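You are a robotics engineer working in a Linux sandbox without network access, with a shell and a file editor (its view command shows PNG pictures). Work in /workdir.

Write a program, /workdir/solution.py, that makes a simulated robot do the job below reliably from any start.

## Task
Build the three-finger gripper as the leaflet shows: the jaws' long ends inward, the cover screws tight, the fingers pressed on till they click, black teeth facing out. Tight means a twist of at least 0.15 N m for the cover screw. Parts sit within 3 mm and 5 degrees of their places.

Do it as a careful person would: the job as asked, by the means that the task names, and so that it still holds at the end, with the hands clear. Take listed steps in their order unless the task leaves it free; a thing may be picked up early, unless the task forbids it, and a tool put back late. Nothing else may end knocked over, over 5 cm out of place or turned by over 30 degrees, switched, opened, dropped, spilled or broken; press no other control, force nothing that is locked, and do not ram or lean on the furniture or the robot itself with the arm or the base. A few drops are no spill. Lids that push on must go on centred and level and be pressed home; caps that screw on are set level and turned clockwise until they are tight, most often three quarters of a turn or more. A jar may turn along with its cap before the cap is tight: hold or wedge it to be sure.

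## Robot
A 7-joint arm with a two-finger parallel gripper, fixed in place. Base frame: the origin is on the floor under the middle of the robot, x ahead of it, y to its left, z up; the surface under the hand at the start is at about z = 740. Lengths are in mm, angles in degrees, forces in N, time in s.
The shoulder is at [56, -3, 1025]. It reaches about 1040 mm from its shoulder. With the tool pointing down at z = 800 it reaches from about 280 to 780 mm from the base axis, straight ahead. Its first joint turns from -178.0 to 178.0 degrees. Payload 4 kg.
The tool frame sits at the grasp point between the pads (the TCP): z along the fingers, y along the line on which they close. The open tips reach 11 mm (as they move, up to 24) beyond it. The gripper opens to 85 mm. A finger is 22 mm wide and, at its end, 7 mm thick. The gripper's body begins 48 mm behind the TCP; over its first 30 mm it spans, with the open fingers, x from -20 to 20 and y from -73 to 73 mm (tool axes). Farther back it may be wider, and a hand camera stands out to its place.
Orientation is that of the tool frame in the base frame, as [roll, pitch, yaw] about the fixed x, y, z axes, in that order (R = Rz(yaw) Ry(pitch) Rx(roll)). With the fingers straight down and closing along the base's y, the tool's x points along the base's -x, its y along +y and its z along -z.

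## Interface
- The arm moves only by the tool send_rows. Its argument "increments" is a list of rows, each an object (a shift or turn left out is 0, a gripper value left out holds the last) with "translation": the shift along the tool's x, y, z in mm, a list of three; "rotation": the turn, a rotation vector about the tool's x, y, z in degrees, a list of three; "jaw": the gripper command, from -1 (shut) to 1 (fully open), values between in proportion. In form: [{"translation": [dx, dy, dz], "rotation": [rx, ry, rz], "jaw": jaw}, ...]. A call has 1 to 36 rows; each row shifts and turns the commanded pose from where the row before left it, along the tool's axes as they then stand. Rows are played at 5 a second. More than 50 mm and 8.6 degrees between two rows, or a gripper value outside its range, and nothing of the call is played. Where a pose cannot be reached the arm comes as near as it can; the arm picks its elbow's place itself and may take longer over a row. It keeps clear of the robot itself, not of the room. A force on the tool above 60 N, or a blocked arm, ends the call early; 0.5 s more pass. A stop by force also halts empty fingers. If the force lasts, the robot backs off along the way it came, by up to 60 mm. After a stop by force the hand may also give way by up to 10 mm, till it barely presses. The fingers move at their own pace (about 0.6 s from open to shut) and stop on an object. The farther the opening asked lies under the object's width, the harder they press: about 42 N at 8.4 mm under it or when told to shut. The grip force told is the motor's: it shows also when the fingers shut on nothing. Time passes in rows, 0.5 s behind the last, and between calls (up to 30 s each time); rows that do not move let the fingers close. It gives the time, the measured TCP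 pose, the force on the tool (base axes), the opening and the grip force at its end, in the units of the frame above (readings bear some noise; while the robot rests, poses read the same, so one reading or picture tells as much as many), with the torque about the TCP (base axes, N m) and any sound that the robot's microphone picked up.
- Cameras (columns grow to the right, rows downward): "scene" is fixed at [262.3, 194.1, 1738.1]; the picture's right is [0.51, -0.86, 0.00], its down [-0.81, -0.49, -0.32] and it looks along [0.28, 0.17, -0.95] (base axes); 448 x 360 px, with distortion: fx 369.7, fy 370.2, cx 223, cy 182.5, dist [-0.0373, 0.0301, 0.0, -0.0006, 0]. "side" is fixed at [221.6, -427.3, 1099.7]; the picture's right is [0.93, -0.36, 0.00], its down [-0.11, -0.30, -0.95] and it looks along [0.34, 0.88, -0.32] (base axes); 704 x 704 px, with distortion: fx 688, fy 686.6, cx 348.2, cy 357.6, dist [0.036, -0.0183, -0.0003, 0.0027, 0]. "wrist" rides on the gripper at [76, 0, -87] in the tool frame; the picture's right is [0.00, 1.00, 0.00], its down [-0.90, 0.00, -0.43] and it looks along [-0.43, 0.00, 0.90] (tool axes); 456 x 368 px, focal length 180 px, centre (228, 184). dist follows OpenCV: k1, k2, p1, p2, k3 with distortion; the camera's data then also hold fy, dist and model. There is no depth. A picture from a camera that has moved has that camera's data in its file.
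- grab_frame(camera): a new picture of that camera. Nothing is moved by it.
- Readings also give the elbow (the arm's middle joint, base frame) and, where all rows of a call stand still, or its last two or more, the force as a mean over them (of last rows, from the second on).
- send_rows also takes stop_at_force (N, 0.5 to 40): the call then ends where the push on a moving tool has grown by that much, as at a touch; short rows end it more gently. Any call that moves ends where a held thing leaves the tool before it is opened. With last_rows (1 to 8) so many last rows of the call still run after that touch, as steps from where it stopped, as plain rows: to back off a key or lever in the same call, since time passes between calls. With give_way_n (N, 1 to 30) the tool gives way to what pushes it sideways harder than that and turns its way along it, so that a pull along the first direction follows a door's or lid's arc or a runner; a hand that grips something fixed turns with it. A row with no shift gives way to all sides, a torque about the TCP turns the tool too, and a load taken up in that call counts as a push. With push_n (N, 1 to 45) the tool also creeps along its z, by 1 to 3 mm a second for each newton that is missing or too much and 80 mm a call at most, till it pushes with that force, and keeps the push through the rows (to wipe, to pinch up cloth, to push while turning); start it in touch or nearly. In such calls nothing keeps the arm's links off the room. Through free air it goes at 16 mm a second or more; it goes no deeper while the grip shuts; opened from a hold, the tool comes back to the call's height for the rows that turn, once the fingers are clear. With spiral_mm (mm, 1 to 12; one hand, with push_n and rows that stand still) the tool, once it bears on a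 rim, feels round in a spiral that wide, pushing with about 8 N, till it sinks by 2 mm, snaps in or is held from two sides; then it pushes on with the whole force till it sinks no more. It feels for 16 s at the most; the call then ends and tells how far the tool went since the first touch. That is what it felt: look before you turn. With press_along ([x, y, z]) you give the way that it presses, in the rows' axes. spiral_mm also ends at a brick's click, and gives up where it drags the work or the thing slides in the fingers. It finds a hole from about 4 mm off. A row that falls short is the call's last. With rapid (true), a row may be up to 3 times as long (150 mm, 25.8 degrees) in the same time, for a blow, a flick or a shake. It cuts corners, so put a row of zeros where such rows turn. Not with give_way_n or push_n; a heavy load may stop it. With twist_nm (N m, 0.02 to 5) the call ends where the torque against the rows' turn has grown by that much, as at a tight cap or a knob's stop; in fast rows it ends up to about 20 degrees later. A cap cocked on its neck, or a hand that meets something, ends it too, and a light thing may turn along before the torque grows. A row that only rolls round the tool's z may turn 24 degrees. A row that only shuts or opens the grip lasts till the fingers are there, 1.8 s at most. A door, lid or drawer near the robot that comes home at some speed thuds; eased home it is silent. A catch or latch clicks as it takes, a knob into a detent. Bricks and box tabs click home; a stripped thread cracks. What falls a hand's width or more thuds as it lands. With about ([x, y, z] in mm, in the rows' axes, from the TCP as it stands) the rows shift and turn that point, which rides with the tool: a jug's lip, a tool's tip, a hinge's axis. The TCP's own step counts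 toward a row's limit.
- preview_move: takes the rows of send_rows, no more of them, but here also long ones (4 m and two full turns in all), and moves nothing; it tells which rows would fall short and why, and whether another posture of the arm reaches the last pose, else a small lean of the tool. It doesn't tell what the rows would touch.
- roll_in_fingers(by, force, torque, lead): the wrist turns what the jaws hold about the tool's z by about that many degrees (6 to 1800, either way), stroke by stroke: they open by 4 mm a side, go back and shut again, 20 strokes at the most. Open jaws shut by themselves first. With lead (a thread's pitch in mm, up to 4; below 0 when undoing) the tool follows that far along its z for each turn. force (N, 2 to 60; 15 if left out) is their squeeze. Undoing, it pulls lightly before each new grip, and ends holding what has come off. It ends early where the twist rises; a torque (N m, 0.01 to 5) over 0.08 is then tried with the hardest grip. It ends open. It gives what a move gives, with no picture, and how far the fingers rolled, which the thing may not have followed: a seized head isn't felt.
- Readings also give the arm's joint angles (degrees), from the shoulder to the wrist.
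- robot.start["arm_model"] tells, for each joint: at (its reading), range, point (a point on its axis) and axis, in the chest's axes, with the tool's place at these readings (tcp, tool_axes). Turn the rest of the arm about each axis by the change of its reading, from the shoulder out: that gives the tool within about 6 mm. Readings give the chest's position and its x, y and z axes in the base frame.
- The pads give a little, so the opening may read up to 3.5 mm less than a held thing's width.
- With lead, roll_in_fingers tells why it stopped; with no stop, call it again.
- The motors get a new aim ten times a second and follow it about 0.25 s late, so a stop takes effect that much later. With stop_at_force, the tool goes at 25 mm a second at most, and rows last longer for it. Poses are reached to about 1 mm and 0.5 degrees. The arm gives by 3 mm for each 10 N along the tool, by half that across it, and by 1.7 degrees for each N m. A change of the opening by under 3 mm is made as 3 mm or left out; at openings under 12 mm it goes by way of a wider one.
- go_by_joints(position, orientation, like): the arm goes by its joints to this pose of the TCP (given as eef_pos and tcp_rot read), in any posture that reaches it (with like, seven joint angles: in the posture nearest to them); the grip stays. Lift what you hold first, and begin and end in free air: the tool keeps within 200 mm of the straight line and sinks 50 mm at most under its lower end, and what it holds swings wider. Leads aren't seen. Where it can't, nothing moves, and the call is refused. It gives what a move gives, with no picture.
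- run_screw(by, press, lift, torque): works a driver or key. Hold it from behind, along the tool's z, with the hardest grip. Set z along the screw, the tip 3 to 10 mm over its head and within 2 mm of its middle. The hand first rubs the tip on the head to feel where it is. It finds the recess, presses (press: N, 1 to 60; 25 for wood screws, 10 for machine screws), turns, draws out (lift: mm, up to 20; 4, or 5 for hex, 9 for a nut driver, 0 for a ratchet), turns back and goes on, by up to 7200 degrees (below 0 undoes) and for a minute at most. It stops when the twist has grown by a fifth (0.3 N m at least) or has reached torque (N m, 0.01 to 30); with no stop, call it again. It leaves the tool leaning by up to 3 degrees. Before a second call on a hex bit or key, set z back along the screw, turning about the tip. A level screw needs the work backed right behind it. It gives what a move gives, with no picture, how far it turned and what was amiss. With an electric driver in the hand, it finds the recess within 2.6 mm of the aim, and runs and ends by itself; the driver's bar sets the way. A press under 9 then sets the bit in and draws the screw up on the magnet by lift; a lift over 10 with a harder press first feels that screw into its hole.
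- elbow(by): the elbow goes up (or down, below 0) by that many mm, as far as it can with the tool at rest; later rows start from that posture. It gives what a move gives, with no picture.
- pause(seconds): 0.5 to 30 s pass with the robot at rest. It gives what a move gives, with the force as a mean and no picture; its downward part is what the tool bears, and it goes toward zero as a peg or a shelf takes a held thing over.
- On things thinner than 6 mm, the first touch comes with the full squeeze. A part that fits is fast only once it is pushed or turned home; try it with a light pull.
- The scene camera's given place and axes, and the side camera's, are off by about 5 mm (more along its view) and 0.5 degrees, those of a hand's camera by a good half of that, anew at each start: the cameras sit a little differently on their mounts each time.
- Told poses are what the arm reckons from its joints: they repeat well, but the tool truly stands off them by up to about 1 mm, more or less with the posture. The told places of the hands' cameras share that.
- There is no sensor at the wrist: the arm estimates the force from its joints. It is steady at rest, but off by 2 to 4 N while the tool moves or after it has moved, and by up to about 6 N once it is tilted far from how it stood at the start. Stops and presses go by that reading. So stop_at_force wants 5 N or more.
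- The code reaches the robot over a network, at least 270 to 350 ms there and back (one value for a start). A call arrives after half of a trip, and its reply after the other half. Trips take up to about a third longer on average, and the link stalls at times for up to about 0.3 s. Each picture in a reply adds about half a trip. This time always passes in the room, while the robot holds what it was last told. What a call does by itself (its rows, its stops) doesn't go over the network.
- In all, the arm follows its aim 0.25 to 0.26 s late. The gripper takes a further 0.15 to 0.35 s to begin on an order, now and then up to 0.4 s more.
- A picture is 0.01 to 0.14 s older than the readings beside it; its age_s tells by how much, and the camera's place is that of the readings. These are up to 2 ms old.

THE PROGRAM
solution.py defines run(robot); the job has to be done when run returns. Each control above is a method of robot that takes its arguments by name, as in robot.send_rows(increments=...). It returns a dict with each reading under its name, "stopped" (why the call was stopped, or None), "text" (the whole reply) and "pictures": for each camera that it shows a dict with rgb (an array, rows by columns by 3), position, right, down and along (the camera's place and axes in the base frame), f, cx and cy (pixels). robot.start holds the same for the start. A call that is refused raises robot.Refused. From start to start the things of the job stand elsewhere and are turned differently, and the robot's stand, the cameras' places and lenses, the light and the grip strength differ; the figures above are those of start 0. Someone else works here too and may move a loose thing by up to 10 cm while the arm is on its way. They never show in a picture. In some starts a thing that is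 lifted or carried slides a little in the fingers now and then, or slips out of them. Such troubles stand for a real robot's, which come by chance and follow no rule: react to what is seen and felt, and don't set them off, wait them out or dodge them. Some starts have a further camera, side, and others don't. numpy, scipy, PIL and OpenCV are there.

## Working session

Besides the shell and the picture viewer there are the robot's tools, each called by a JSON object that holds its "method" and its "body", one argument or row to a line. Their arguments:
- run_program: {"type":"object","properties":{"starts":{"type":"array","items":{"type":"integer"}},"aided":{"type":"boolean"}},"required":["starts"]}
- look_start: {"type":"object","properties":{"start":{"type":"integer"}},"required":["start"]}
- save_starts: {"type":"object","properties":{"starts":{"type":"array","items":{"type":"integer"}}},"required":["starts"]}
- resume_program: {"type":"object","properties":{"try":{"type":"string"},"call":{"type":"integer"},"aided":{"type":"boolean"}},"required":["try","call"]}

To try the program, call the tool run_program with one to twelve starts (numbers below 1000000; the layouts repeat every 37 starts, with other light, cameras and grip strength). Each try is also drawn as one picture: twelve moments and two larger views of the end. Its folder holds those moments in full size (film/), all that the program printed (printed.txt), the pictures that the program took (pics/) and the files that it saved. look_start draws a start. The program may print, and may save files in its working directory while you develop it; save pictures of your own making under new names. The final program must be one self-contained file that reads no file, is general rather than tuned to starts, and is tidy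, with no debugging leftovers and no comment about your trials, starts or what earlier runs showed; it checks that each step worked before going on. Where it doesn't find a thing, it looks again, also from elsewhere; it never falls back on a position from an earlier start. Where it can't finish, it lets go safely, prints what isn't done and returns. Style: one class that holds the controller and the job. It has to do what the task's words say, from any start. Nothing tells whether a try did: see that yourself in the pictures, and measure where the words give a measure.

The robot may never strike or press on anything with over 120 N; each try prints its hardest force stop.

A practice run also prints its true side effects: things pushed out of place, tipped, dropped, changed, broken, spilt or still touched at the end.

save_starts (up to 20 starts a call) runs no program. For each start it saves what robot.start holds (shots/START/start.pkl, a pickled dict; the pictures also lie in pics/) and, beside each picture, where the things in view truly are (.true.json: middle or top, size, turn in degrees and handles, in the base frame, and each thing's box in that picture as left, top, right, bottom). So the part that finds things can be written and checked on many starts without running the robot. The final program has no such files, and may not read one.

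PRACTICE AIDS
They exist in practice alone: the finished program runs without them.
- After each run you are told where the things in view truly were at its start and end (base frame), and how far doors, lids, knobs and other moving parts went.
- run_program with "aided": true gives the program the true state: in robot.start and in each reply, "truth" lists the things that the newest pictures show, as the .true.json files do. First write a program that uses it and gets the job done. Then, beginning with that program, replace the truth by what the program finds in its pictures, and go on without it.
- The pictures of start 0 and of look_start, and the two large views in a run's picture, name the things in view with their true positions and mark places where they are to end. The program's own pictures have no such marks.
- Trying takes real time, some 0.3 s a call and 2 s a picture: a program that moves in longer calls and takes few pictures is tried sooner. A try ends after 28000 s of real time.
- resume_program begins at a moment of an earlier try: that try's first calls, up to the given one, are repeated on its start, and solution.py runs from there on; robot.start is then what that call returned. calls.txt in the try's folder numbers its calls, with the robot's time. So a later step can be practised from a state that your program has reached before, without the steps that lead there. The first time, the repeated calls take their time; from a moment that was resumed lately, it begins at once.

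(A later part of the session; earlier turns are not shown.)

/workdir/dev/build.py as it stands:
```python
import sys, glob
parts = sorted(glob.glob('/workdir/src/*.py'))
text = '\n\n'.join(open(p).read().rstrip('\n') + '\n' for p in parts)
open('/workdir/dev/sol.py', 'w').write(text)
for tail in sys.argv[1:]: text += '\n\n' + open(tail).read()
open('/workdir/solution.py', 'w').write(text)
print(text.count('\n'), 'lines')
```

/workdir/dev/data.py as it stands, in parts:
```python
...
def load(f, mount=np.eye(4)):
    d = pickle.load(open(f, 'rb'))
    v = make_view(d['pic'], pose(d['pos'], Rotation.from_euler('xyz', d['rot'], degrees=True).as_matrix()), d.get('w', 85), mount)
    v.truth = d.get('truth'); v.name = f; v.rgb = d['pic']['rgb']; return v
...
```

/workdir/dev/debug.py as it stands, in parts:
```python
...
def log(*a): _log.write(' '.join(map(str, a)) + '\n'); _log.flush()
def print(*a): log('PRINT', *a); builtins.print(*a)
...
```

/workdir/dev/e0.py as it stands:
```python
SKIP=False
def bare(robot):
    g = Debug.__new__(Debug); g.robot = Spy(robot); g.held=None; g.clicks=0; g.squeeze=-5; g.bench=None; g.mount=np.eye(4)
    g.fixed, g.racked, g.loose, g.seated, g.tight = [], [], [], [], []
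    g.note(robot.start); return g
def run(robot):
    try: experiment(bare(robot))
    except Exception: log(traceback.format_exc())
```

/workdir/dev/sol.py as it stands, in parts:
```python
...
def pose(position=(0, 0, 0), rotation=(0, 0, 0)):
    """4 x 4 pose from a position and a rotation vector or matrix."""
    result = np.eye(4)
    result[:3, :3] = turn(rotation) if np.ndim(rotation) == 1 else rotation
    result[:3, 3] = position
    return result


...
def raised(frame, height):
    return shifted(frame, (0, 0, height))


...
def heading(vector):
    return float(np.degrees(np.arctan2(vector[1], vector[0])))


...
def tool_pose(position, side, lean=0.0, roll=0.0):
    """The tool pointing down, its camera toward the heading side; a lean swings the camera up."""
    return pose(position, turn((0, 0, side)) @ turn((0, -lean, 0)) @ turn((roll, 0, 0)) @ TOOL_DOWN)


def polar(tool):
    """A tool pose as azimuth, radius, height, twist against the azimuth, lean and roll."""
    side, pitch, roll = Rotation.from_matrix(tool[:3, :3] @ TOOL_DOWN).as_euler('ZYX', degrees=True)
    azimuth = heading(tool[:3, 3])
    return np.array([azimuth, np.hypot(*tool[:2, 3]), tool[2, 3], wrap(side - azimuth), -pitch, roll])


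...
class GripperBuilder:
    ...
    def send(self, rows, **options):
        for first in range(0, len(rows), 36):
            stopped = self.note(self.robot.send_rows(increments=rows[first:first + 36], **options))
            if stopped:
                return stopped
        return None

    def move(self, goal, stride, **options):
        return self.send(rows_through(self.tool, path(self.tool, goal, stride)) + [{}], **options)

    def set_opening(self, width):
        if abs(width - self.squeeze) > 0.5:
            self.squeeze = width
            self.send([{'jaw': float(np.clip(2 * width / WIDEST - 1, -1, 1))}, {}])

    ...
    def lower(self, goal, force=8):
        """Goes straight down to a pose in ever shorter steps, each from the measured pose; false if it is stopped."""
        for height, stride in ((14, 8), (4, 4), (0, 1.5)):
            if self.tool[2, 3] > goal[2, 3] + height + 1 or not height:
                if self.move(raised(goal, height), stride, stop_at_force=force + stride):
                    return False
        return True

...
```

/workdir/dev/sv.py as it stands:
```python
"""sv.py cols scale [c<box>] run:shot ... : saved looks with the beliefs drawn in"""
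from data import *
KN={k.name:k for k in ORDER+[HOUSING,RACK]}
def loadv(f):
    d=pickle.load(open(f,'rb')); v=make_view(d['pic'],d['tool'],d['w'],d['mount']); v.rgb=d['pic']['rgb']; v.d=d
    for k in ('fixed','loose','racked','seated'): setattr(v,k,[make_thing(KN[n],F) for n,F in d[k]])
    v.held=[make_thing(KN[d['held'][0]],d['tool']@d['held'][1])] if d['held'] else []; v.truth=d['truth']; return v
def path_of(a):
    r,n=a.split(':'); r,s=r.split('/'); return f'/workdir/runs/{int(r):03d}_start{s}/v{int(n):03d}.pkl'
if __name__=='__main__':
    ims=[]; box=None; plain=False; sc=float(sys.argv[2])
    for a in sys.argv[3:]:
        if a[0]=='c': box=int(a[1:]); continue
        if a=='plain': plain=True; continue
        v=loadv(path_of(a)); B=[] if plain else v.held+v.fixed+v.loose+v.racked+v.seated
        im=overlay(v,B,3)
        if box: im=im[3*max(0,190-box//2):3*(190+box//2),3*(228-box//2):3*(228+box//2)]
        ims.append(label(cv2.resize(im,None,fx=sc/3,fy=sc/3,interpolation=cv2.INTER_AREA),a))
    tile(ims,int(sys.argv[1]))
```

```bash
cd /workdir && grep -n -A22 -m1 TIGHTEN runs/017_start19/log.txt | cut -c1-260; cat dev/e1.py; cut -c1-250 runs/018_*/log.txt | head -40
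```

```text
407:TIGHTEN
408-   #299 t576 send7  [596.6 238.7 875.3] [ 0.3 -0.1 -0.1] F [-1.2 -0.5  0.9] w 25.0 q [ 0. 69. 65. -2.]  
409-   #300 t578 send2  [596.6 238.6 875.5] [ 0.3 -0.1 -0.1] F [-1.2 -0.5  0.9] w 20.7 q [ 0. 69. 65. -2.]  
410-   #301 t579 send1  [596.6 238.6 875.5] [ 0.3 -0.1 -0.1] F [-1.2 -0.6  0.8] w 20.7 q [ 0. 69. 65. -2.]  
411-  look 47
412-  refit screw [ 0.1 -0.  -0.  -0. ] sup 0.69 len 123
413-   #303 t581 send3 {'stop_at_force': 16} [596.6 238.5 864.7] [-0.2  0.3  0.1] F [ 0.3 -2.3  0. ] w 20.7 q [ 0. 70. 63. -2.]  
414-   #304 t582 send4 {'stop_at_force': 12} [596.8 238.9 853.9] [-0.2 -0.2 -0.1] F [-0.7 -1.4  1.5] w 20.7 q [ 0. 70. 63. -2.]  
415-   #305 t584 send4 {'stop_at_force': 9.5} [597.2 239.2 850.2] [ 0.3 -0.2 -0.1] F [0.6 0.2 1.5] w 20.7 q [ 0. 70. 62. -2.]  
416-   #306 t585 send2  [597.3 239.2 850.4] [ 0.3 -0.1 -0.1] F [0.6 0.3 1.6] w 20.7 q [ 0. 70. 62. -2.]  
417-   #307 t634 roll0 {'by': 720, 'force': 15, 'torque': 0.25, 'lead': 1.25} [597.2 238.7 847.4] [179.9  -0.5  -0.1] F [-0.8 -1.6  0.3] w 19.5 q [  40.   72.   67. -160.]  {'fingers rolled': 720.0, 'strokes': 5}
418-   #308 t635 send2  [597.1 238.7 847.3] [179.9  -0.5  -0.1] F [-0.9 -1.6  0.3] w 19.5 q [  40.   72.   67. -160.]  
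419-   #309 t693 roll0 {'by': 720, 'force': 15, 'torque': 0.25, 'lead': 1.25} [597.  238.7 845.8] [179.6  -0.5   0.2] F [-1.   0.3  0.6] w 20.3 q [  39.   73.   66. -161.]  {'fingers rolled': 720.0, 'strokes': 5}
420-   #310 t694 send2  [597.  238.8 845.9] [179.6  -0.5   0.2] F [-0.9  0.2  0.7] w 20.3 q [  39.   73.   66. -161.]  
421-   #311 t752 roll0 {'by': 720, 'force': 15, 'torque': 0.25, 'lead': 1.25} [597.7 239.1 845.8] [179.4  -0.6   0.5] F [-0.8 -0.7  1.8] w 18.3 q [  39.   73.   66. -161.]  {'fingers rolled': 720.0, 'strokes': 5}
422-   #312 t753 send2  [597.6 239.1 845.8] [179.4  -0.6   0.5] F [-0.9 -0.7  1.8] w 18.3 q [  39.   73.   66. -161.]  
423-   #313 t824 roll0 {'by': 720, 'force': 15, 'torque': 0.25, 'lead': 1.25} [596.7 238.4 845.8] [17.4 -0.3  0.2] F [-1.3 -1.4  3.1] w 18.3 q [-9. 70. 62. 10.]  {'fingers rolled': 255.0, 'strokes': 8}
424-   #314 t825 send2  [596.7 238.4 845.7] [17.4 -0.4  0.2] F [-1.3 -1.5  3.1] w 18.3 q [-9. 70. 62. 10.]  
425-   #315 t911 roll0 {'by': 720, 'force': 15, 'torque': 0.25, 'lead': 1.25} [597.5 238.5 847.1] [119.7   0.7   0.1] F [-0.6 -1.6  1.4] w 18.3 q [-33.  69.  66. 100.] the twist at the wrist rose to the torque asked for {'fingers rolled': 353.0, 'strokes': 12}
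426-   #316 t912 send3  [596.9 238.3 872.1] [119.7   0.7   0.1] F [ 0.  -2.2  1.9] w 18.3 q [-34.  68.  69. 100.]  
427-   #317 t914 send2  [597.  238.3 872.1] [119.7   0.7   0.1] F [ 0.  -2.2  1.9] w 0.0 q [-34.  68.  69. 100.]  
428-   #318 t919 send19  [597.1 238.7 871.1] [ 0.3 -0.2 -0.1] F [ 0.5 -1.3  0.6] w 0.0 q [-4. 69. 65. -4.]  
429-   #319 t920 send2 {'stop_at_force': 14} [596.6 238.4 867. ] [-0.2  0.2  0. ] F [-0.4 -1.6  2. ] w 0.0 q [-4. 70. 64. -4.]  
SKIP=False
def experiment(robot):
    g = Debug.__new__(Debug); g.robot = Spy(robot); g.held=None; g.clicks=0; g.squeeze=0; g.bench=None
    g.fixed, g.racked, g.loose, g.seated, g.tight = [], [], [], [], []
    g.note(robot.start)
    def screws():
        r = g.robot.grab_frame(camera='wrist'); return [t for t in r['truth'] if t['name'].endswith('screw')]
    S = screws(); log(S)
    for k, t in enumerate(S):
        c = np.array(t['centre'])
        def yaw():
            T = screws(); u = min(T, key=lambda u: np.linalg.norm(np.subtract(u['centre'], c))); return u['yaw'], u['centre']
        tool = tool_pose((c[0], c[1], 843.4), heading(c))
        g.move(pose((*g.tool[:2,3], 885), g.tool[:3,:3]), 10); g.move(raised(tool, 40), 20); g.set_opening(21); g.lower(tool)
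        log('START', yaw())
        for i in range(5):
            st = g.note(g.robot.roll_in_fingers(by=720, force=15, torque=(0.06, 0.08, 0.18)[k], lead=0.01)); log('ROLLED', st, yaw(), g.reply['wrist_torque'], g.reply['text'][:300] if st else '')
            if st: break
            g.move(pose((*g.tool[:2,3], 843.4), g.tool[:3,:3]), 2)
        g.squeeze = 0; g.set_opening(21)
        g.move(tool @ spin(-60), 2); g.move(tool @ spin(-60), 2)
        log('OPEN', g.reply['wrist_torque'], yaw())
        g.set_opening(0); log('SHUT', g.reply['wrist_torque'], g.reply['gripper_force'], yaw())
        for i in range(16):
            g.send([{'rotation': [0, 0, 2]}] * 3 + [{}]); log('STEP', round(polar(g.tool)[3],1), g.reply['wrist_torque'], yaw())
        g.set_opening(21); log('OPEN', g.reply['wrist_torque'], yaw())
def run(robot):
    try: experiment(robot)
    except Exception: log(traceback.format_exc())
[{'name': 'cover screw', 'centre': [597.0, 338.0, 822.0], 'size': [13.0, 13.0, 22.0], 'yaw': -120.0, 'tilt': 0, 'foot_top_z': [811.0, 833.0]}, {'name': 'cover screw', 'centre': [531.0, 300.0, 822.0], 'size': [13.0, 13.0, 22.0], 'yaw': -61.0, 'tilt': 
   #2 t570 send3  [598.7 263.3 884.4] [ 8.9 -0.7 -0.1] F [ 2.8 -2.2  0.4] w 25.0 q [20. 64. 70. 16.]  
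   #3 t572 send5  [597.4 337.9 882.5] [-0.2 -0.1  0.1] F [ 1.4 -2.9  0.3] w 25.0 q [20. 54. 75.  6.]  
   #4 t574 send2  [597.4 338.  882.8] [-0.2 -0.1  0.1] F [ 1.4 -3.  -0.1] w 20.8 q [20. 54. 75.  6.]  
   #5 t576 send5 {'stop_at_force': 16} [597.4 337.8 857.4] [-0.2 -0.1  0.1] F [ 3.  -1.7  0.6] w 20.8 q [19. 56. 72.  6.]  
   #6 t578 send4 {'stop_at_force': 12} [596.3 338.5 847.6] [ 0.2 -0.1  0.1] F [ 1.5 -0.7  1. ] w 20.8 q [19. 57. 70.  7.]  
   #7 t579 send4 {'stop_at_force': 9.5} [597.2 337.9 843.1] [ 0.3 -0.  -0.4] F [ 1.5 -1.5  1. ] w 20.8 q [19. 58. 70.  7.]  
START (-120.0, [597.0, 338.0, 822.0])
   #9 t610 roll0 {'by': 720, 'force': 15, 'torque': 0.06, 'lead': 0.01} [598.4 338.1 843. ] [-60.2   0.2   0.3] F [ 1.5 -1.7  0.9] w 19.5 q [ 22.  58.  70. -52.] the twist at the wrist rose to the torque asked for {'fingers rolled': 273.0, 'strokes':
ROLLED the twist at the wrist rose to the torque asked for (-60.0, [597.0, 338.0, 821.0]) [0.42, 0.04, -0.06] t: 609.8
eef_pos: [598.4, 338.1, 843.0]
tcp_rot: [-179.7, -0.2, -30.7]
ft_force: [1.5, -1.7, 0.9]
mean force: [1.54, -1.66, 0.83]
wrist_torque: [0.42, 0.04, -0.06]
grip_width: 19.5
gripper_force: 0.1
joint angles: [41.3, 55.2, 22.2, 58.1, -19.3, 69.5, -51.9]
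elbow: [324.9, 224.0, 1263.2]
chest posit
   #11 t611 send2  [598.4 338.1 843. ] [-60.2   0.2   0.3] F [ 1.5 -1.7  1. ] w 19.5 q [ 22.  58.  70. -52.]  
   #12 t616 send17  [596.8 338.6 842.8] [59.7  0.3  0.1] F [ 2.2 -2.1  0.9] w 19.5 q [-6. 57. 68. 54.]  
   #13 t617 send2  [596.9 337.  843.8] [59.8 -0.1 -0.3] F [ 3.3 -1.6  0.2] w 19.5 q [-6. 58. 68. 54.]  
OPEN [0.25, 0.39, 0.01] (-60.0, [597.0, 338.0, 821.0])
   #15 t619 send2  [597.8 337.  843.6] [60.3 -0.1 -0.5] F [ 4.6 -3.6  0.8] w 12.8 q [-6. 58. 68. 55.]  
SHUT [0.3, 0.16, 0.04] 25.5 (-60.0, [597.0, 338.0, 821.0])
   #17 t621 send4  [597.8 337.1 843.6] [54.4 -0.4 -0.2] F [ 3.1 -2.3  1.9] w 12.8 q [-4. 57. 68. 49.]  
STEP 54.4 [0.24, -0.2, -0.06] (-65.0, [597.0, 338.0, 821.0])
   #19 t623 send4  [597.6 337.1 843.6] [48.3 -0.4 -0.3] F [ 3.4 -2.1  1. ] w 12.8 q [-3. 57. 68. 44.]  
STEP 48.3 [0.26, -0.18, -0.01] (-71.0, [597.0, 338.0, 821.0])
   #21 t625 send4  [597.5 337.2 843.6] [42.  -0.4 -0.3] F [ 4.6 -1.6  0.9] w 12.8 q [-0. 57. 68. 39.]  
STEP 42.0 [0.28, 0.26, -0.07] (-77.0, [597.0, 338.0, 821.0])
   #23 t627 send4  [597.4 337.3 843.6] [36.3 -0.4 -0.3] F [ 4.6 -2.7 -0.2] w 12.8 q [ 1. 57. 69. 34.]  
STEP 36.3 [0.41, 0.3, -0.13] (-83.0, [597.0, 338.0, 821.0])
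   #25 t629 send4  [597.3 337.3 843.6] [30.1 -0.4 -0.3] F [ 2.6 -1.3  0.4] w 12.8 q [ 2. 57. 69. 28.]  
STEP 30.1 [0.07, 0.29, 0.02] (-89.0, [597.0, 338.0, 821.0])
   #27 t631 send4  [597.2 337.4 843.8] [24.2 -0.3 -0.2] F [ 2. -1.  1.] w 12.8 q [ 3. 57. 69. 23.]  
STEP 24.2 [0.24, 0.27, -0.01] (-95.0, [597.0, 338.0, 821.0])
   #29 t633 send4  [597.1 337.5 843.7] [18.2 -0.3 -0.2] F [ 1.9 -1.7  1.5] w 12.8 q [ 5. 57. 69. 18.]  
STEP 18.2 [0.41, 0.06, 0.02] (-101.0, [597.0, 338.0, 821.0])
```

```bash
cd /workdir && grep -v "send" runs/018_*/log.txt | grep -v -E "^(eef|tcp|ft_|mean|wrist_t|grip|joint|elbow|chest)" | cut -c1-260 | tail -n +8 | head -90
```

```text
STEP 48.3 [0.26, -0.18, -0.01] (-71.0, [597.0, 338.0, 821.0])
STEP 42.0 [0.28, 0.26, -0.07] (-77.0, [597.0, 338.0, 821.0])
STEP 36.3 [0.41, 0.3, -0.13] (-83.0, [597.0, 338.0, 821.0])
STEP 30.1 [0.07, 0.29, 0.02] (-89.0, [597.0, 338.0, 821.0])
STEP 24.2 [0.24, 0.27, -0.01] (-95.0, [597.0, 338.0, 821.0])
STEP 18.2 [0.41, 0.06, 0.02] (-101.0, [597.0, 338.0, 821.0])
STEP 11.9 [0.41, 0.13, -0.16] (-107.0, [597.0, 338.0, 821.0])
STEP 6.0 [0.14, 0.41, -0.13] (-113.0, [597.0, 338.0, 821.0])
STEP -0.0 [0.25, 0.3, -0.08] (-119.0, [597.0, 338.0, 821.0])
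STEP -5.8 [0.44, 0.15, -0.06] (-125.0, [597.0, 338.0, 821.0])
STEP -11.8 [0.45, 0.1, 0.1] (-131.0, [597.0, 338.0, 821.0])
STEP -17.8 [0.18, 0.24, 0.13] (-136.0, [597.0, 338.0, 821.0])
STEP -23.9 [0.2, 0.18, 0.04] (-142.0, [597.0, 338.0, 821.0])
STEP -29.8 [0.34, 0.29, -0.09] (-148.0, [597.0, 338.0, 821.0])
STEP -36.0 [0.35, 0.26, 0.12] (-154.0, [597.0, 338.0, 821.0])
OPEN [0.34, 0.33, 0.03] (-154.0, [597.0, 338.0, 821.0])
START (-61.0, [531.0, 300.0, 822.0])
   #57 t708 roll0 {'by': 720, 'force': 15, 'torque': 0.08, 'lead': 0.01} [532.1 300.7 842.9] [-108.7   -0.3    0.2] F [ 3.  -1.1 -0.6] w 19.5 q [ 27.  80.  59. -95.] the twist at the wrist rose to the torque asked for {'fingers rolled': 523.0, 'strokes': 5}
ROLLED the twist at the wrist rose to the torque asked for (132.0, [531.0, 300.0, 821.0]) [0.13, 0.34, 0.32] t: 708.4
OPEN [0.37, 0.01, 0.11] (132.0, [531.0, 300.0, 821.0])
SHUT [0.27, 0.12, 0.15] 25.6 (132.0, [531.0, 300.0, 821.0])
STEP 53.9 [0.34, -0.1, 0.17] (126.0, [531.0, 300.0, 821.0])
STEP 48.0 [0.68, 0.19, 0.16] (120.0, [531.0, 300.0, 821.0])
STEP 42.2 [0.11, 0.37, 0.24] (114.0, [531.0, 300.0, 821.0])
STEP 35.9 [0.07, 0.02, 0.0] (107.0, [531.0, 300.0, 821.0])
STEP 29.9 [0.24, 0.2, -0.01] (101.0, [531.0, 300.0, 821.0])
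STEP 24.1 [-0.01, -0.26, 0.08] (95.0, [531.0, 300.0, 821.0])
STEP 18.0 [0.15, 0.02, 0.19] (89.0, [531.0, 300.0, 820.0])
STEP 11.9 [0.11, 0.19, 0.23] (83.0, [531.0, 300.0, 820.0])
STEP 6.2 [0.06, -0.01, -0.12] (77.0, [531.0, 300.0, 820.0])
STEP 0.2 [0.24, 0.18, -0.14] (71.0, [531.0, 300.0, 820.0])
STEP -6.1 [0.29, 0.08, 0.16] (65.0, [531.0, 300.0, 820.0])
STEP -11.8 [0.09, 0.22, 0.02] (59.0, [531.0, 300.0, 820.0])
STEP -18.1 [0.33, 0.05, 0.07] (52.0, [531.0, 300.0, 820.0])
STEP -23.9 [0.09, 0.23, -0.15] (47.0, [531.0, 300.0, 820.0])
STEP -30.1 [0.49, 0.22, -0.06] (41.0, [531.0, 300.0, 820.0])
STEP -35.6 [0.34, 0.54, 0.08] (35.0, [531.0, 300.0, 820.0])
OPEN [0.29, 0.33, 0.11] (35.0, [531.0, 300.0, 820.0])
START (-117.0, [597.0, 262.0, 822.0])
   #105 t832 roll0 {'by': 720, 'force': 15, 'torque': 0.18, 'lead': 0.01} [598.  262.1 843. ] [-56.6  -0.3   0.4] F [ 2.3 -2.  -0.4] w 19.5 q [ 10.  69.  62. -53.]  {'fingers rolled': 596.0, 'strokes': 8}
ROLLED None (-66.0, [597.0, 262.0, 820.0]) [0.25, 0.23, 0.04] 
   #108 t900 roll0 {'by': 720, 'force': 15, 'torque': 0.18, 'lead': 0.01} [598.1 262.1 843.3] [-77.5  -0.2   0.3] F [ 3.6 -0.7 -0.2] w 19.8 q [ 14.  69.  63. -72.]  {'fingers rolled': 562.0, 'strokes': 7}
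ROLLED None (8.0, [597.0, 262.0, 818.0]) [0.15, 0.46, 0.11] 
   #111 t961 roll0 {'by': 720, 'force': 15, 'torque': 0.18, 'lead': 0.01} [598.1 261.6 843.2] [-77.9  -0.2   0.9] F [ 1.3 -1.5  0. ] w 20.8 q [ 14.  70.  62. -72.]  {'fingers rolled': 720.0, 'strokes': 6}
ROLLED None (25.0, [597.0, 262.0, 815.0]) [0.3, 0.09, -0.14] 
   #114 t990 roll0 {'by': 720, 'force': 15, 'torque': 0.18, 'lead': 0.01} [597.9 261.8 843.1] [-30.2   0.5   0.7] F [ 1.3 -1.9  0.5] w 19.8 q [  2.  69.  61. -31.] the twist at the wrist rose to the torque asked for {'fingers rolled': 175.0, 'strokes': 4}
ROLLED the twist at the wrist rose to the torque asked for (-131.0, [597.0, 262.0, 815.0]) [0.37, 0.12, 0.05] t: 989.5
OPEN [0.0, 0.43, -0.03] (-131.0, [597.0, 262.0, 815.0])
SHUT [0.05, 0.3, -0.07] 25.6 (-131.0, [597.0, 262.0, 815.0])
STEP 54.2 [0.31, 0.16, 0.16] (-131.0, [597.0, 262.0, 815.0])
STEP 48.5 [0.13, 0.03, 0.23] (-133.0, [597.0, 262.0, 815.0])
STEP 42.7 [0.15, 0.02, 0.14] (-133.0, [597.0, 262.0, 815.0])
STEP 36.5 [0.08, 0.25, 0.19] (-134.0, [597.0, 262.0, 815.0])
STEP 30.4 [0.25, 0.11, 0.13] (-134.0, [597.0, 262.0, 815.0])
STEP 24.0 [0.21, 0.06, 0.13] (-134.0, [597.0, 262.0, 815.0])
STEP 18.2 [0.26, -0.04, 0.03] (-134.0, [597.0, 262.0, 815.0])
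STEP 12.2 [0.14, 0.25, -0.1] (-134.0, [597.0, 262.0, 815.0])
STEP 6.1 [0.18, 0.16, 0.07] (-134.0, [597.0, 262.0, 815.0])
STEP -0.1 [0.33, 0.28, 0.04] (-134.0, [597.0, 262.0, 815.0])
STEP -6.0 [0.33, 0.12, 0.04] (-134.0, [597.0, 262.0, 815.0])
STEP -11.7 [0.35, 0.05, 0.18] (-134.0, [597.0, 262.0, 815.0])
STEP -17.6 [0.23, 0.39, 0.28] (-135.0, [597.0, 262.0, 815.0])
STEP -23.9 [0.14, 0.12, 0.3] (-135.0, [597.0, 262.0, 815.0])
STEP -29.7 [-0.1, 0.27, 0.17] (-135.0, [597.0, 262.0, 815.0])
STEP -35.6 [0.24, 0.11, 0.03] (-136.0, [597.0, 262.0, 815.0])
OPEN [0.16, 0.18, -0.06] (-136.0, [597.0, 262.0, 815.0])
```

```bash
cd /workdir && cat dev/e2.py | head -40; grep -v "send" runs/019_*/log.txt | cut -c1-220 | head -60
```

```text
def experiment(g):
    def state(c, tag=''):
        T = g.robot.r.grab_frame(camera='side')['truth']
        s = min((t for t in T if t['name'].endswith('screw')), key=lambda u: np.linalg.norm(np.subtract(u['centre'][:2], c)))
        k = [t for t in T if 'key' in t['name']]
        log('STATE', tag, 'screw', s['centre'], s['yaw'], 'key', [(t['centre'], t['yaw'], t['tilt']) for t in k], 'held at', apply(g.tool, (0, 0, TCP - 800)), round(heading(g.tool[:3, 0]), 1), 'T', g.reply['wrist_torque'], g.reply['gripper_force'])
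    TCP = 855.0
    g.move(raised(g.tool, 80), 15); g.set_opening(32)
    tool = tool_pose((700, 8, TCP), 0)
    g.move(raised(tool, 70), 25); g.lower(tool); g.set_opening(0); c = (597, 262); state(c, 'gripped')
    g.move(raised(g.tool, 45), 6); g.move(raised(tool, 115), 15); state(c, 'lifted')
    for c, top, press in (((597, 262), 826, 5), ((531, 300), 831, 10)):
        over = tool_pose((*c, top + TCP - 744 + 5), heading(c))
        g.move(raised(over, 15), 20); g.lower(over); state(c, 'over')
        for torque in (0.5, 1.0):
            st = g.note(g.robot.run_screw(by=3000, press=press, lift=5, torque=torque)); state(c, f'ran {torque} {st}'); log(g.reply['text'][-400:])
            g.move(raised(g.tool, 10), 5); g.move(raised(over, 3), 5); g.lower(over); state(c, 'over')
STATE gripped screw [597.0, 262.0, 815.0] -136.0 key [([700.0, 8.0, 800.0], 180.0, 0)] held at [700.    7.6 799.7] -0.2 T [0.19, 0.28, -0.08] 25.8
STATE lifted screw [597.0, 262.0, 815.0] -136.0 key [([700.0, 8.0, 915.0], 180.0, 1)] held at [699.9   6.9 914.4] -0.2 T [0.42, 0.27, 0.06] 25.9
STATE over screw [597.0, 262.0, 815.0] -136.0 key [([597.0, 263.0, 887.0], -156.0, 0)] held at [597.3 262.4 887.1] 23.9 T [0.36, 0.31, -0.05] 25.6
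   #14 t1083 run_0 {'by': 3000, 'press': 5, 'lift': 5, 'torque': 0.5} [596.9 261.6 931.9] [-54.1  -0.1   0.6] F [ 1.9 -0.1  0.6] w 17.9 q [  8.  62.  74. -52.] the grip bears no more twist {'turned': 5.0}
STATE ran 0.5 the grip bears no more twist screw [597.0, 262.0, 815.0] -148.0 key [([597.0, 262.0, 877.0], 150.0, 0)] held at [597.1 262.1 876.9] -30.4 T [0.06, 0.31, 0.07] 25.7
83.2
eef_pos: [596.9, 261.6, 931.9]
tcp_rot: [-179.4, 0.1, -30.4]
ft_force: [1.9, -0.1, 0.6]
wrist_torque: [0.06, 0.31, 0.07]
grip_width: 17.9
gripper_force: 25.7
joint angles: [29.5, 44.0, 8.3, 62.1, -6.4, 73.9, -52.3]
elbow: [317.1, 140.0, 1327.0]
chest position: [-0.1, -0.0, 1024.9]
chest axes: [[1.0, 0.0, 0.0], [0.0, 1.0, 0.0], [0.0, 0.0, 1.0]]
turned: 5.0
stopped: the grip bears no more twist
STATE over screw [597.0, 262.0, 815.0] -148.0 key [([597.0, 263.0, 888.0], -156.0, 1)] held at [596.5 263.  887.3] 24.0 T [0.33, 0.35, -0.15] 25.9
   #18 t1104 run_0 {'by': 3000, 'press': 5, 'lift': 5, 'torque': 1.0} [596.7 262.7 931.7] [-61.8  -0.1   0.2] F [ 2.1 -0.6  1.6] w 17.9 q [ 10.  62.  75. -59.] the grip bears no more twist {'turned': 5.0}
STATE ran 1.0 the grip bears no more twist screw [597.0, 262.0, 815.0] -157.0 key [([597.0, 262.0, 877.0], 143.0, 0)] held at [596.7 262.9 876.7] -38.0 T [0.08, 0.2, -0.11] 25.6
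4.5
eef_pos: [596.7, 262.7, 931.7]
tcp_rot: [-179.8, 0.1, -38.0]
ft_force: [2.1, -0.6, 1.6]
wrist_torque: [0.08, 0.2, -0.11]
grip_width: 17.9
gripper_force: 25.6
joint angles: [30.6, 44.3, 10.2, 61.6, -7.5, 74.6, -59.2]
elbow: [316.9, 144.9, 1325.1]
chest position: [-0.1, -0.0, 1024.9]
chest axes: [[1.0, 0.0, 0.0], [0.0, 1.0, 0.0], [0.0, 0.0, 1.0]]
turned: 5.0
stopped: the grip bears no more twist
STATE over screw [597.0, 262.0, 815.0] -157.0 key [([597.0, 263.0, 887.0], -156.0, 0)] held at [596.8 262.6 886.5] 23.5 T [0.11, 0.52, 0.03] 26.2
STATE over screw [531.0, 300.0, 820.0] 35.0 key [([531.0, 301.0, 892.0], -151.0, 0)] held at [531.3 300.3 891.6] 29.1 T [0.31, 0.29, 0.08] 25.5
   #26 t1181 run_0 {'by': 3000, 'press': 10, 'lift': 5, 'torque': 0.5} [531.7 299.3 940.4] [-172.6   -0.5   -0. ] F [ 1.8 -1.   0.2] w 17.9 q [   3.   72.   70. -174.]  {'turned': 451.0}
STATE ran 0.5 None screw [531.0, 300.0, 818.0] 153.0 key [([530.0, 299.0, 886.0], 37.0, 0)] held at [532.1 299.6 885.4] -143.2 T [0.16, 0.21, -0.09] 25.7
t: 1181.1
eef_pos: [531.7, 299.3, 940.4]
tcp_rot: [180.0, 0.5, -143.2]
ft_force: [1.8, -1.0, 0.2]
wrist_torque: [0.16, 0.21, -0.09]
grip_width: 17.9
gripper_force: 25.7
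joint angles: [33.8, 38.0, 3.0, 71.7, -2.1, 69.8, -173.9]
elbow: [279.0, 140.0, 1355.9]
chest position: [-0.1, -0.0, 1024.9]
chest axes: [[1.0, 0.0, 0.0], [0.0, 1.0, 0.0], [0.0, 0.0, 1.0]]
turned: 451.0
STATE over screw [531.0, 300.0, 818.0] 153.0 key [([532.0, 301.0, 892.0], -150.0, 0)] held at [531.4 300.2 891.4] 29.6 T [0.33, 0.26, 0.09] 26.0
   #30 t1254 run_0 {'by': 3000, 'press': 10, 'lift': 5, 'torque': 1.0} [530.9 300.1 942.4] [-175.5   -1.     0.3] F [ 2.3 -1.   0.4] w 17.9 q [  10.   72.   69. -174.]  {'turned': 291.0}
STATE ran 1.0 None screw [531.0, 300.0, 816.0] -85.0 key [([529.0, 299.0, 884.0], 34.0, 1)] held at [531.9 300.4 887.4] -146.0 T [0.02, 0.14, 0.09] 25.0
t: 1254.0
eef_pos: [530.9, 300.1, 942.4]
tcp_rot: [-179.7, 1.0, -146.0]
ft_force: [2.3, -1.0, 0.4]
wrist_torque: [0.02, 0.14, 0.09]
grip_width: 17.9
gripper_force: 25.0
```

```bash
cd /workdir && for s in 19 34 7 25 6 28; do echo $s $(grep -B1 -m1 TIGHTEN runs/017_start$s/log.txt | head -1 | cut -c1-60); grep -m1 -o '"gripper_force[^,]*' runs/017_start$s/calls.txt; done; head -5 runs/017_start19/calls.txt; sed -n 296,300p runs/017_start19/calls.txt | cut -c1-200; head -3 runs/018_start34/calls.txt | cut -c1-200; ls runs/017_start19 | head -20; grep -c . runs/018_start34/calls.txt; cat runs/018_start34/log.txt | head -2 | cut -c1-100
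```

```text
19 #298 t574 send3 [599.8 153.7 898.9] [16.8 -1.2 0.3] F [
34 #286 t568 send3 [599.1 263.3 899.1] [ 8.9 -0.6 -0.1] F [
7 #299 t620 send3 [646.1 288.8 898. ] [ 6.8 -0.1 0.2] F [
25 #260 t500 send3 [ 532.3 -378.6 899.9] [20.3 9.8 -0.1]
6 #289 t609 send3 [594.6 269.2 898.3] [ 5.8 0.1 -0.3] F [
28 #293 t570 send3 [597.3 161.6 899.2] [15.3 -0.1 0.1] F [
1 8.3 s go_by_joints
2 9.9 s send_rows
3 10.9 s send_rows
4 11.3 s grab_frame
5 16.6 s send_rows
296 570.2 s send_rows
297 572.2 s send_rows
298 573.6 s send_rows
299 575.9 s send_rows
300 577.6 s send_rows
1 7.8 s go_by_joints
2 9.4 s send_rows
3 10.4 s send_rows
bench.dat
calls.txt
film
film.png
log.txt
pics
printed.txt
solution.py
v001.pkl
v002.pkl
v003.pkl
v004.pkl
v005.pkl
v006.pkl
v007.pkl
v008.pkl
v009.pkl
v010.pkl
v011.pkl
v012.pkl
441
[{'name': 'cover screw', 'centre': [597.0, 338.0, 822.0], 'size': [13.0, 13.0, 22.0], 'yaw': -120.0,
   #2 t570 send3  [598.7 263.3 884.4] [ 8.9 -0.7 -0.1] F [ 2.8 -2.2  0.4] w 25.0 q [20. 64. 70. 16.]
```

```bash
cd /workdir && cat > dev/e4.py <<'EOF'
def experiment(g):
    def screws():
        return [t for t in g.robot.r.grab_frame(camera='wrist')['truth'] if t['name'].endswith('screw')]
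    S = screws(); log([(t['centre'], t['yaw']) for t in S])
    for k, t in enumerate(S):
        c = np.array(t['centre'])
        def yaw():
            u = min(screws(), key=lambda u: np.linalg.norm(np.subtract(u['centre'], c))); return u['yaw'], u['centre'][2]
        off = (0, 0.8, -0.8)[k]
        tool = tool_pose((c[0] + off, c[1] + off, 843.6), heading(c) + 120)
        g.move(pose((*g.tool[:2,3], 885), g.tool[:3,:3]), 10); g.move(raised(tool, 40), 20); g.set_opening(21); g.lower(tool)
        log('START', yaw()); slips = 0
        for i in range(13):
            g.set_opening(0); W = [g.opening]; T = []; F = []
            for j in range(5):
                st = g.send([{'rotation': [0, 0, 24]}] * 2); W.append(g.opening); T.append(g.reply['wrist_torque'][2]); F.append(np.linalg.norm(g.reply['ft_force']))
                if st: log('STOP', st)
            grip = g.reply['gripper_force']
            g.set_opening(21); g.send([{'rotation': [0, 0, -24]}] * 10)
            log('STROKE', i, 't', g.reply['t'], W, 'T %.2f' % np.mean(T), 'F %.1f' % max(F), 'grip', grip, yaw(), g.tool[:3, 3], polar(g.tool)[3:], g.reply['joint angles'][2])
            slips += np.ptp(W[1:]) > 0.6
            if slips > 2: break
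EOF
python3 dev/build.py dev/debug.py dev/e0.py dev/e4.py; for s in 19 7 6 28 14 35 31; do grep -m1 -o "gripper_force[^,]*" runs/017_start$s/log.txt; done; python3 - <<'EOF'
import pickle
for s in (19,7,6,28,14,35,31,0,10,15,25,34):
    try:
        d=pickle.load(open(f'/workdir/shots/{s}/start.pkl','rb')); print(s,[k for k in d if k not in('pictures',)][:0], d.get('gripper_force'))
    except Exception as e: print(s,e)
EOF
```

```text
1451 lines
19 [] 0.0
7 [] 0.0
6 [] 0.0
28 [] 0.1
14 [] 0.1
35 [] 0.0
31 [] 0.1
0 [] 0.1
10 [] 0.1
15 [] 0.1
25 [] 0.0
34 [] 0.1
```

{"method": "resume_program", "body": {
  "try": "runs/017_start34",
  "call": 286,
  "aided": true
}}

```text
start 34: the program ran to its end; ended at 1133 s after 335 calls; force stops 0; side effects: none; picture: runs/021_start34/film.png
truly, at the start (base frame, mm): gripper piston middle [507.0, 537.0, 772.0], turned -150.0 degrees; bronze gland ring middle [443.0, 671.0, 744.0], turned 81.0 degrees; wedge cone middle [635.0, 618.0, 747.0], turned -140.0 degrees; gripper cover middle [422.0, 330.0, 750.0], turned 61.0 degrees; base jaw middle [810.0, 145.0, 757.0], turned 57.0 degrees; base jaw middle [319.0, 132.0, 757.0], turned -76.0 degrees; base jaw middle [526.0, -48.0, 757.0], turned 90.0 degrees; gripper finger middle [442.0, 187.0, 750.0], turned 73.0 degrees; cover screw middle [700.0, 142.0, 773.0], turned -90.0 degrees; gripper finger middle [342.0, 203.0, 750.0], turned -104.0 degrees; cover screw middle [700.0, 106.0, 773.0], turned -90.0 degrees; gripper finger middle [514.0, 112.0, 750.0], turned -153.0 degrees; cover screw middle [700.0, 70.0, 773.0], turned -90.0 degrees; yellow t-handle hex key middle [700.0, 8.0, 800.0], turned -180.0 degrees
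truly, at the end (base frame, mm): gripper piston middle [575.0, 300.0, 804.0], turned -150.0 degrees; gripper cover middle [575.0, 300.0, 822.0], turned 30.0 degrees; base jaw middle [557.0, 332.0, 815.0], turned 120.0 degrees; base jaw middle [611.0, 300.0, 815.0], turned 0.0 degrees; base jaw middle [557.0, 269.0, 815.0], turned -120.0 degrees; gripper finger middle [442.0, 187.0, 750.0], turned 73.0 degrees; cover screw middle [597.0, 338.0, 815.0], turned -136.0 degrees; gripper finger middle [342.0, 203.0, 750.0], turned -104.0 degrees; cover screw middle [531.0, 300.0, 815.0], turned -75.0 degrees; gripper finger middle [514.0, 112.0, 750.0], turned -153.0 degrees; cover screw middle [597.0, 262.0, 815.0], turned -135.0 degrees; yellow t-handle hex key middle [700.0, 8.0, 800.0], turned -180.0 degrees; gripper leaflet middle [846.0, 429.0, 873.0], turned -77.0 degrees
```

```bash
cd /workdir && grep -v "send" runs/021_start34/log.txt | cut -c1-200; grep send runs/021_start34/log.txt | sed -n 7,16p | cut -c1-140
```

```text
[([597.0, 338.0, 822.0], -120.0), ([531.0, 300.0, 822.0], -61.0), ([597.0, 262.0, 822.0], -117.0)]
START (-120.0, 822.0)
STROKE 0 t 596.9 [12.8, 12.8, 12.8, 12.8, 12.8, 12.8] T 0.01 F 6.1 grip 25.9 (1.0, 822.0) [597.1 338.6 844.2] [120.1   0.2  -0.2] -59.2
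STROKE 1 t 612.2 [12.8, 12.8, 12.8, 12.8, 12.8, 12.8] T -0.00 F 6.2 grip 25.9 (123.0, 821.0) [597.4 338.2 844. ] [120.2   0.1  -0.5] -55.5
STROKE 2 t 627.8 [12.8, 12.8, 12.8, 12.8, 12.8, 12.8] T -0.02 F 6.6 grip 25.6 (-114.0, 820.0) [597.1 338.3 844.6] [120.3   0.2  -0.4] -54.8
STROKE 3 t 643.1 [12.8, 12.8, 12.8, 12.8, 12.8, 12.8] T -0.02 F 5.3 grip 25.8 (7.0, 819.0) [597.3 338.1 844.2] [120.5   0.2  -0.3] -57.3
STROKE 4 t 658.4 [12.8, 12.8, 12.8, 12.8, 12.8, 12.8] T 0.07 F 4.9 grip 25.9 (129.0, 818.0) [598.  337.8 844.5] [120.4   0.2  -0.5] -59.5
STROKE 5 t 673.9 [12.8, 12.8, 12.8, 12.8, 12.8, 12.8] T 0.08 F 5.3 grip 25.4 (-109.0, 817.0) [597.4 337.5 843.5] [120.3   0.3  -0.3] -54.6
STROKE 6 t 689.2 [12.8, 12.8, 12.8, 12.8, 12.8, 12.8] T 0.04 F 4.6 grip 25.9 (11.0, 817.0) [597.3 337.7 844. ] [120.4   0.2  -0.4] -57.5
STROKE 7 t 704.5 [12.8, 12.8, 12.8, 12.8, 12.8, 12.8] T 0.12 F 5.0 grip 25.7 (132.0, 816.0) [597.2 337.6 844.4] [120.3   0.2  -0.3] -59.9
STROKE 8 t 720.1 [11.5, 11.2, 11.2, 11.2, 11.2, 11.5] T 0.02 F 5.9 grip 25.6 (-120.0, 815.0) [597.  338.6 844. ] [120.2   0.2  -0.4] -55.0
STROKE 9 t 735.7 [11.2, 13.1, 12.8, 12.5, 11.5, 12.8] T 0.11 F 6.0 grip 25.9 (-135.0, 815.0) [597.4 337.8 844. ] [120.3   0.2  -0.4] -57.2
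STROKE 10 t 751.2 [12.8, 13.1, 12.8, 12.5, 11.5, 12.8] T 0.12 F 5.0 grip 25.9 (-136.0, 815.0) [597.5 338.3 844.4] [120.4   0.2  -0.5] -60.0
STROKE 11 t 766.5 [12.8, 13.1, 12.8, 12.2, 11.5, 12.8] T 0.11 F 6.0 grip 25.6 (-136.0, 815.0) [597.4 338.7 844.5] [120.5   0.3  -0.5] -55.0
START (-61.0, 822.0)
STROKE 0 t 790.6 [12.8, 12.8, 12.8, 12.8, 12.8, 12.8] T 0.07 F 5.1 grip 26.1 (60.0, 822.0) [531.5 300.5 843.9] [120.2  -0.4  -0.1] -77.3
STROKE 1 t 806.1 [12.8, 12.8, 12.8, 12.8, 12.8, 12.8] T 0.10 F 7.4 grip 25.6 (-178.0, 821.0) [532.1 300.3 844.4] [120.2  -0.2  -0.4] -53.3
STROKE 2 t 821.3 [12.8, 12.8, 12.8, 12.8, 12.8, 12.8] T 0.10 F 6.8 grip 26.0 (-55.0, 820.0) [532.2 300.6 844.1] [120.1  -0.1  -0.4] -75.0
STROKE 3 t 836.2 [12.8, 12.8, 12.8, 12.8, 12.8, 12.8] T 0.09 F 6.4 grip 25.6 (67.0, 819.0) [531.8 301.3 843.6] [120.3  -0.3  -0.3] -54.0
STROKE 4 t 852.1 [12.8, 12.8, 12.8, 12.8, 12.8, 12.8] T 0.08 F 6.9 grip 25.9 (-173.0, 818.0) [531.6 300.5 844.3] [120.   -0.2  -0.3] -75.6
STROKE 5 t 867.3 [12.8, 12.8, 12.8, 12.8, 12.8, 12.8] T 0.00 F 6.7 grip 25.6 (-51.0, 817.0) [531.6 300.7 843.7] [120.   -0.2  -0.4] -55.0
STROKE 6 t 882.4 [12.8, 12.8, 12.8, 12.8, 12.8, 12.8] T 0.01 F 6.8 grip 26.0 (70.0, 817.0) [531.5 300.8 843.1] [120.   -0.1  -0.1] -76.2
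STROKE 7 t 897.2 [12.8, 12.8, 12.8, 12.8, 12.8, 12.8] T 0.03 F 7.2 grip 26.2 (-169.0, 816.0) [531.3 301.  844.3] [120.2  -0.3  -0.3] -53.9
STROKE 8 t 912.3 [12.8, 12.8, 12.8, 11.5, 11.5, 11.5] T 0.04 F 7.1 grip 25.5 (-60.0, 815.0) [532.3 300.8 844.2] [120.3  -0.1  -0.2] -75.0
STROKE 9 t 927.3 [11.5, 13.1, 13.1, 12.5, 11.5, 12.8] T 0.16 F 6.7 grip 25.5 (-75.0, 815.0) [531.8 301.1 843.6] [120.1  -0.2  -0.3] -54.2
STROKE 10 t 942.4 [12.8, 13.1, 12.8, 12.5, 11.5, 12.8] T 0.06 F 5.6 grip 26.3 (-75.0, 815.0) [531.9 300.3 844.1] [120.3  -0.1  -0.2] -75.6
START (-117.0, 822.0)
STROKE 0 t 967.5 [12.8, 12.8, 12.8, 12.8, 12.8, 12.8] T 0.05 F 8.5 grip 26.6 (4.0, 822.0) [597.  260.3 843.8] [120.2  -0.   -0.1] -60.5
STROKE 1 t 983.2 [12.8, 12.8, 12.8, 12.8, 12.8, 12.8] T 0.05 F 7.7 grip 26.1 (125.0, 821.0) [596.4 261.  844.3] [120.2  -0.1   0. ] -65.1
STROKE 2 t 998.3 [12.8, 12.8, 12.8, 12.8, 12.8, 12.8] T 0.13 F 8.0 grip 25.6 (-115.0, 820.0) [595.9 260.7 843.6] [120.1  -0.1  -0.1] -63.3
STROKE 3 t 1013.1 [12.8, 12.8, 12.8, 12.8, 12.8, 12.8] T 0.06 F 7.8 grip 26.1 (5.0, 819.0) [596.  261.9 844.4] [120.2   0.2   0. ] -64.5
STROKE 4 t 1027.8 [12.8, 12.8, 12.8, 12.8, 12.8, 12.8] T 0.07 F 7.4 grip 25.7 (126.0, 818.0) [596.6 260.8 844.8] [120.3  -0.   -0.1] -62.4
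STROKE 5 t 1042.7 [12.8, 12.8, 12.8, 12.8, 12.8, 12.8] T 0.07 F 7.6 grip 25.8 (-114.0, 817.0) [596.9 260.7 843.8] [120.2  -0.    0.1] -63.1
STROKE 6 t 1058.2 [12.8, 12.8, 12.8, 12.8, 12.8, 12.8] T 0.05 F 7.8 grip 25.9 (6.0, 817.0) [596.7 260.6 843.8] [120.1  -0.2  -0.1] -60.8
STROKE 7 t 1073.4 [12.8, 12.8, 12.8, 12.8, 12.8, 12.8] T 0.07 F 7.4 grip 25.5 (126.0, 816.0) [595.5 261.1 844.1] [120.2  -0.    0. ] -62.8
STROKE 8 t 1087.9 [11.5, 11.2, 11.2, 11.2, 11.5, 11.5] T 0.04 F 6.7 grip 25.5 (-125.0, 815.0) [596.6 260.6 843.5] [120.2  -0.1  -0.2] -63.9
STROKE 9 t 1102.9 [11.5, 12.8, 13.1, 12.8, 12.2, 12.2] T 0.09 F 6.5 grip 25.8 (-134.0, 815.0) [596.4 260.5 844.3] [120.2  -0.3  -0.2] -62.5
STROKE 10 t 1117.7 [12.2, 12.8, 13.1, 12.8, 11.5, 12.2] T 0.11 F 6.2 grip 25.2 (-135.0, 815.0) [596.2 260.7 844.2] [120.1  -0.2  -0.2] -64.2
STROKE 11 t 1132.8 [12.5, 12.8, 13.1, 12.8, 11.5, 12.5] T -0.00 F 6.2 grip 26.0 (-135.0, 815.0) [596.8 260.8 844.1] [120.1  -0.1  -0.2] -60.9
   #7 t584 send2  [597.  338.8 844.2] [120.2  -0.1  -0.3] F [ 2.8 -0.6  0.7] w 12.8 q [ -8.  57.  68. 114.]  
   #8 t585 send2  [597.8 339.4 844.2] [72.2  0.5 -0.3] F [4.9 0.1 0. ] w 12.8 q [28. 58. 71. 83.]  
   #9 t586 send2  [598.5 339.  844.3] [24.2  0.7  0.3] F [6.  1.1 0.3] w 12.8 q [60. 59. 81. 48.]  
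   #10 t588 send2  [598.8 338.6 843.9] [-23.8   0.2   0.3] F [ 5.2 -0.9 -0.1] w 12.8 q [68. 59. 85.  3.]  
   #11 t590 send2  [598.3 337.7 843.8] [-71.8  -0.    0.6] F [ 4.2 -0.8 -0.2] w 12.8 q [ 76.  60.  88. -43.]  
   #12 t591 send2  [597.4 337.5 843.6] [-120.3   -0.3    0.3] F [ 4. -3.  0.] w 12.8 q [ 82.  60.  92. -90.]  
   #13 t593 send2  [596.6 338.5 844.6] [-119.9   -0.3    0.3] F [ 1.7 -2.1  0.2] w 21.8 q [ 82.  60.  92. -90.]  
   #14 t597 send10  [597.1 338.6 844.2] [120.1   0.2  -0.2] F [ 1.1 -1.3 -0.6] w 21.8 q [-59.  56.  80.  92.]  
   #15 t599 send2  [597.3 338.3 844.5] [120.1   0.1  -0.3] F [ 1.2 -1.6  1.2] w 12.8 q [-59.  56.  80.  92.]  
   #16 t600 send2  [597.9 338.8 844.4] [71.9  0.5 -0.3] F [3.5 0.3 1.3] w 12.8 q [-28.  57.  71.  56.]  
```

```bash
cd /workdir; grep -E "PRINT|SEARCH|look" runs/017_start0/log.txt | tr '\n' ' ' | cut -c1-1500; echo; grep -E "PRINT|SEARCH|look" runs/017_start10/log.txt | tr '\n' ' ' | cut -c1-900; cat dev/data.py
```

```text
  look 1   look 2   look 3   look 4   look 5   look 6   look 7   look 8   look 9   look 10   look 11   look 12   look 13   look 14   look 15   look 16   look 17   look 18   look 19   look 20   look 21   look 22   look 23   look 24 PRINT Setback: the part slipped out of the fingers.   look 25   look 26 PRINT Setback: the part slipped out of the fingers.   look 27 SEARCH jaw   look 28   look 29   look 30 PRINT Setback: the part slipped out of the fingers.   look 31   look 32   look 33   look 34   look 35   look 36   look 37   look 38   look 39 SEARCH jaw   look 40   look 41   look 42   look 43   look 44   look 45   look 46   look 47   look 48   look 49   look 50   look 51   look 52   look 53 PRINT Setback: no jaw is to be seen. SEARCH jaw   look 54   look 55   look 56   look 57   look 58   look 59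   look 60   look 61   look 62   look 63   look 64   look 65   look 66   look 67 PRINT Setback: no jaw is to be seen. SEARCH jaw   look 68   look 69   look 70   look 71   look 72   look 73   look 74   look 75   look 76   look 77   look 78   look 79   look 80   look 81 PRINT Setback: no jaw is to be seen. SEARCH jaw   look 82   look 83   look 84   look 85   look 86   look 87   look 88   look 89   look 90   look 91   look 92   look 93   look 94   look 95 PRINT Setback: no jaw is to be seen. SEARCH jaw   look 96   look 97   look 98   look 99   look 100   look 101   look 102   look 103   look 104   look 105   look 106   look 107   look 108   look 109 PRINT Setback: no jaw is to be seen. SE

  look 1   look 2   look 3   look 4   look 5   look 6   look 7   look 8   look 9   look 10   look 11   look 12   look 13   look 14   look 15   look 16   look 17   look 18 PRINT Setback: the part slipped out of the fingers. SEARCH cone   look 19   look 20   look 21   look 22   look 23   look 24   look 25   look 26   look 27   look 28 PRINT Setback: the cone is not where it was seen.   look 29   look 30   look 31   look 32   look 33   look 34   look 35 PRINT Setback: the cone is not where it was seen.   look 36   look 37   look 38   look 39   look 40   look 41   look 42 PRINT Setback: the cone is not where it was seen.   look 43   look 44   look 45   look 46   look 47   look 48   look 49 PRINT Setback: the cone is not where it was seen.   look 50   look 51   look 52   look 53   look 54   look 55   look 56 PRINT Setback: the cone is not where it was seen.   look 57   look 58   look 59   loo
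import sys, glob, pickle, os
sys.path.insert(0, '/workdir/dev')
from sol import *
np.set_printoptions(precision=2, suppress=True, linewidth=170)
RUNS = sorted(glob.glob('/workdir/runs/013_*') + glob.glob('/workdir/runs/014_*'))
def load(f, mount=np.eye(4)):
    d = pickle.load(open(f, 'rb'))
    v = make_view(d['pic'], pose(d['pos'], Rotation.from_euler('xyz', d['rot'], degrees=True).as_matrix()), d.get('w', 85), mount)
    v.truth = d.get('truth'); v.name = f; v.rgb = d['pic']['rgb']; return v
def overlay(v, bodies, sc=4, box=None, at=None, blockers=None):
    im = cv2.resize(v.rgb[:, :, ::-1], None, fx=sc, fy=sc, interpolation=cv2.INTER_CUBIC); allp = []
    for b in bodies:
        p, d = seen_edges(v, b.shape, b.frame, [o for o in (bodies if blockers is None else blockers) if o is not b]); px = project(v, apply(b.frame, p)); allp.append(px)
        for q in (px + 0.5) * sc - 0.5: cv2.circle(im, tuple(np.round(q * 8).astype(int)), 6 if sc > 2 else 3, (0, 255, 0), -1, cv2.LINE_AA, 3)
    if box is None: return im
    c = project(v, apply(bodies[0].frame, bodies[0].shape.centre) if at is None else np.array(at, float)).astype(int)
    lo = np.clip(c - box // 2, 0, np.array(v.size[::-1]) - box); hi = lo + box
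    return im[lo[1]*sc:hi[1]*sc, lo[0]*sc:hi[0]*sc].copy()
def tile(ims, cols, out='/workdir/view/a.png'):
    h = max(i.shape[0] for i in ims); w = max(i.shape[1] for i in ims)
    ims = [np.pad(i, ((0, h - i.shape[0]), (0, w - i.shape[1]), (0, 0))) for i in ims]
    while len(ims) % cols: ims.append(np.zeros_like(ims[0]))
    cv2.imwrite(out, np.vstack([np.hstack(ims[i:i+cols]) for i in range(0, len(ims), cols)]))
def label(im, text): cv2.putText(im, text, (3, 13), 0, 0.42, (0, 0, 255), 1); return im
```

```bash
cd /workdir/dev && python3 sv.py 3 1.2 plain 17/0:2 17/0:3 17/0:5 17/0:43 17/0:44 17/0:45 17/10:22 17/10:24 17/10:25
```

```text
(no output)
```

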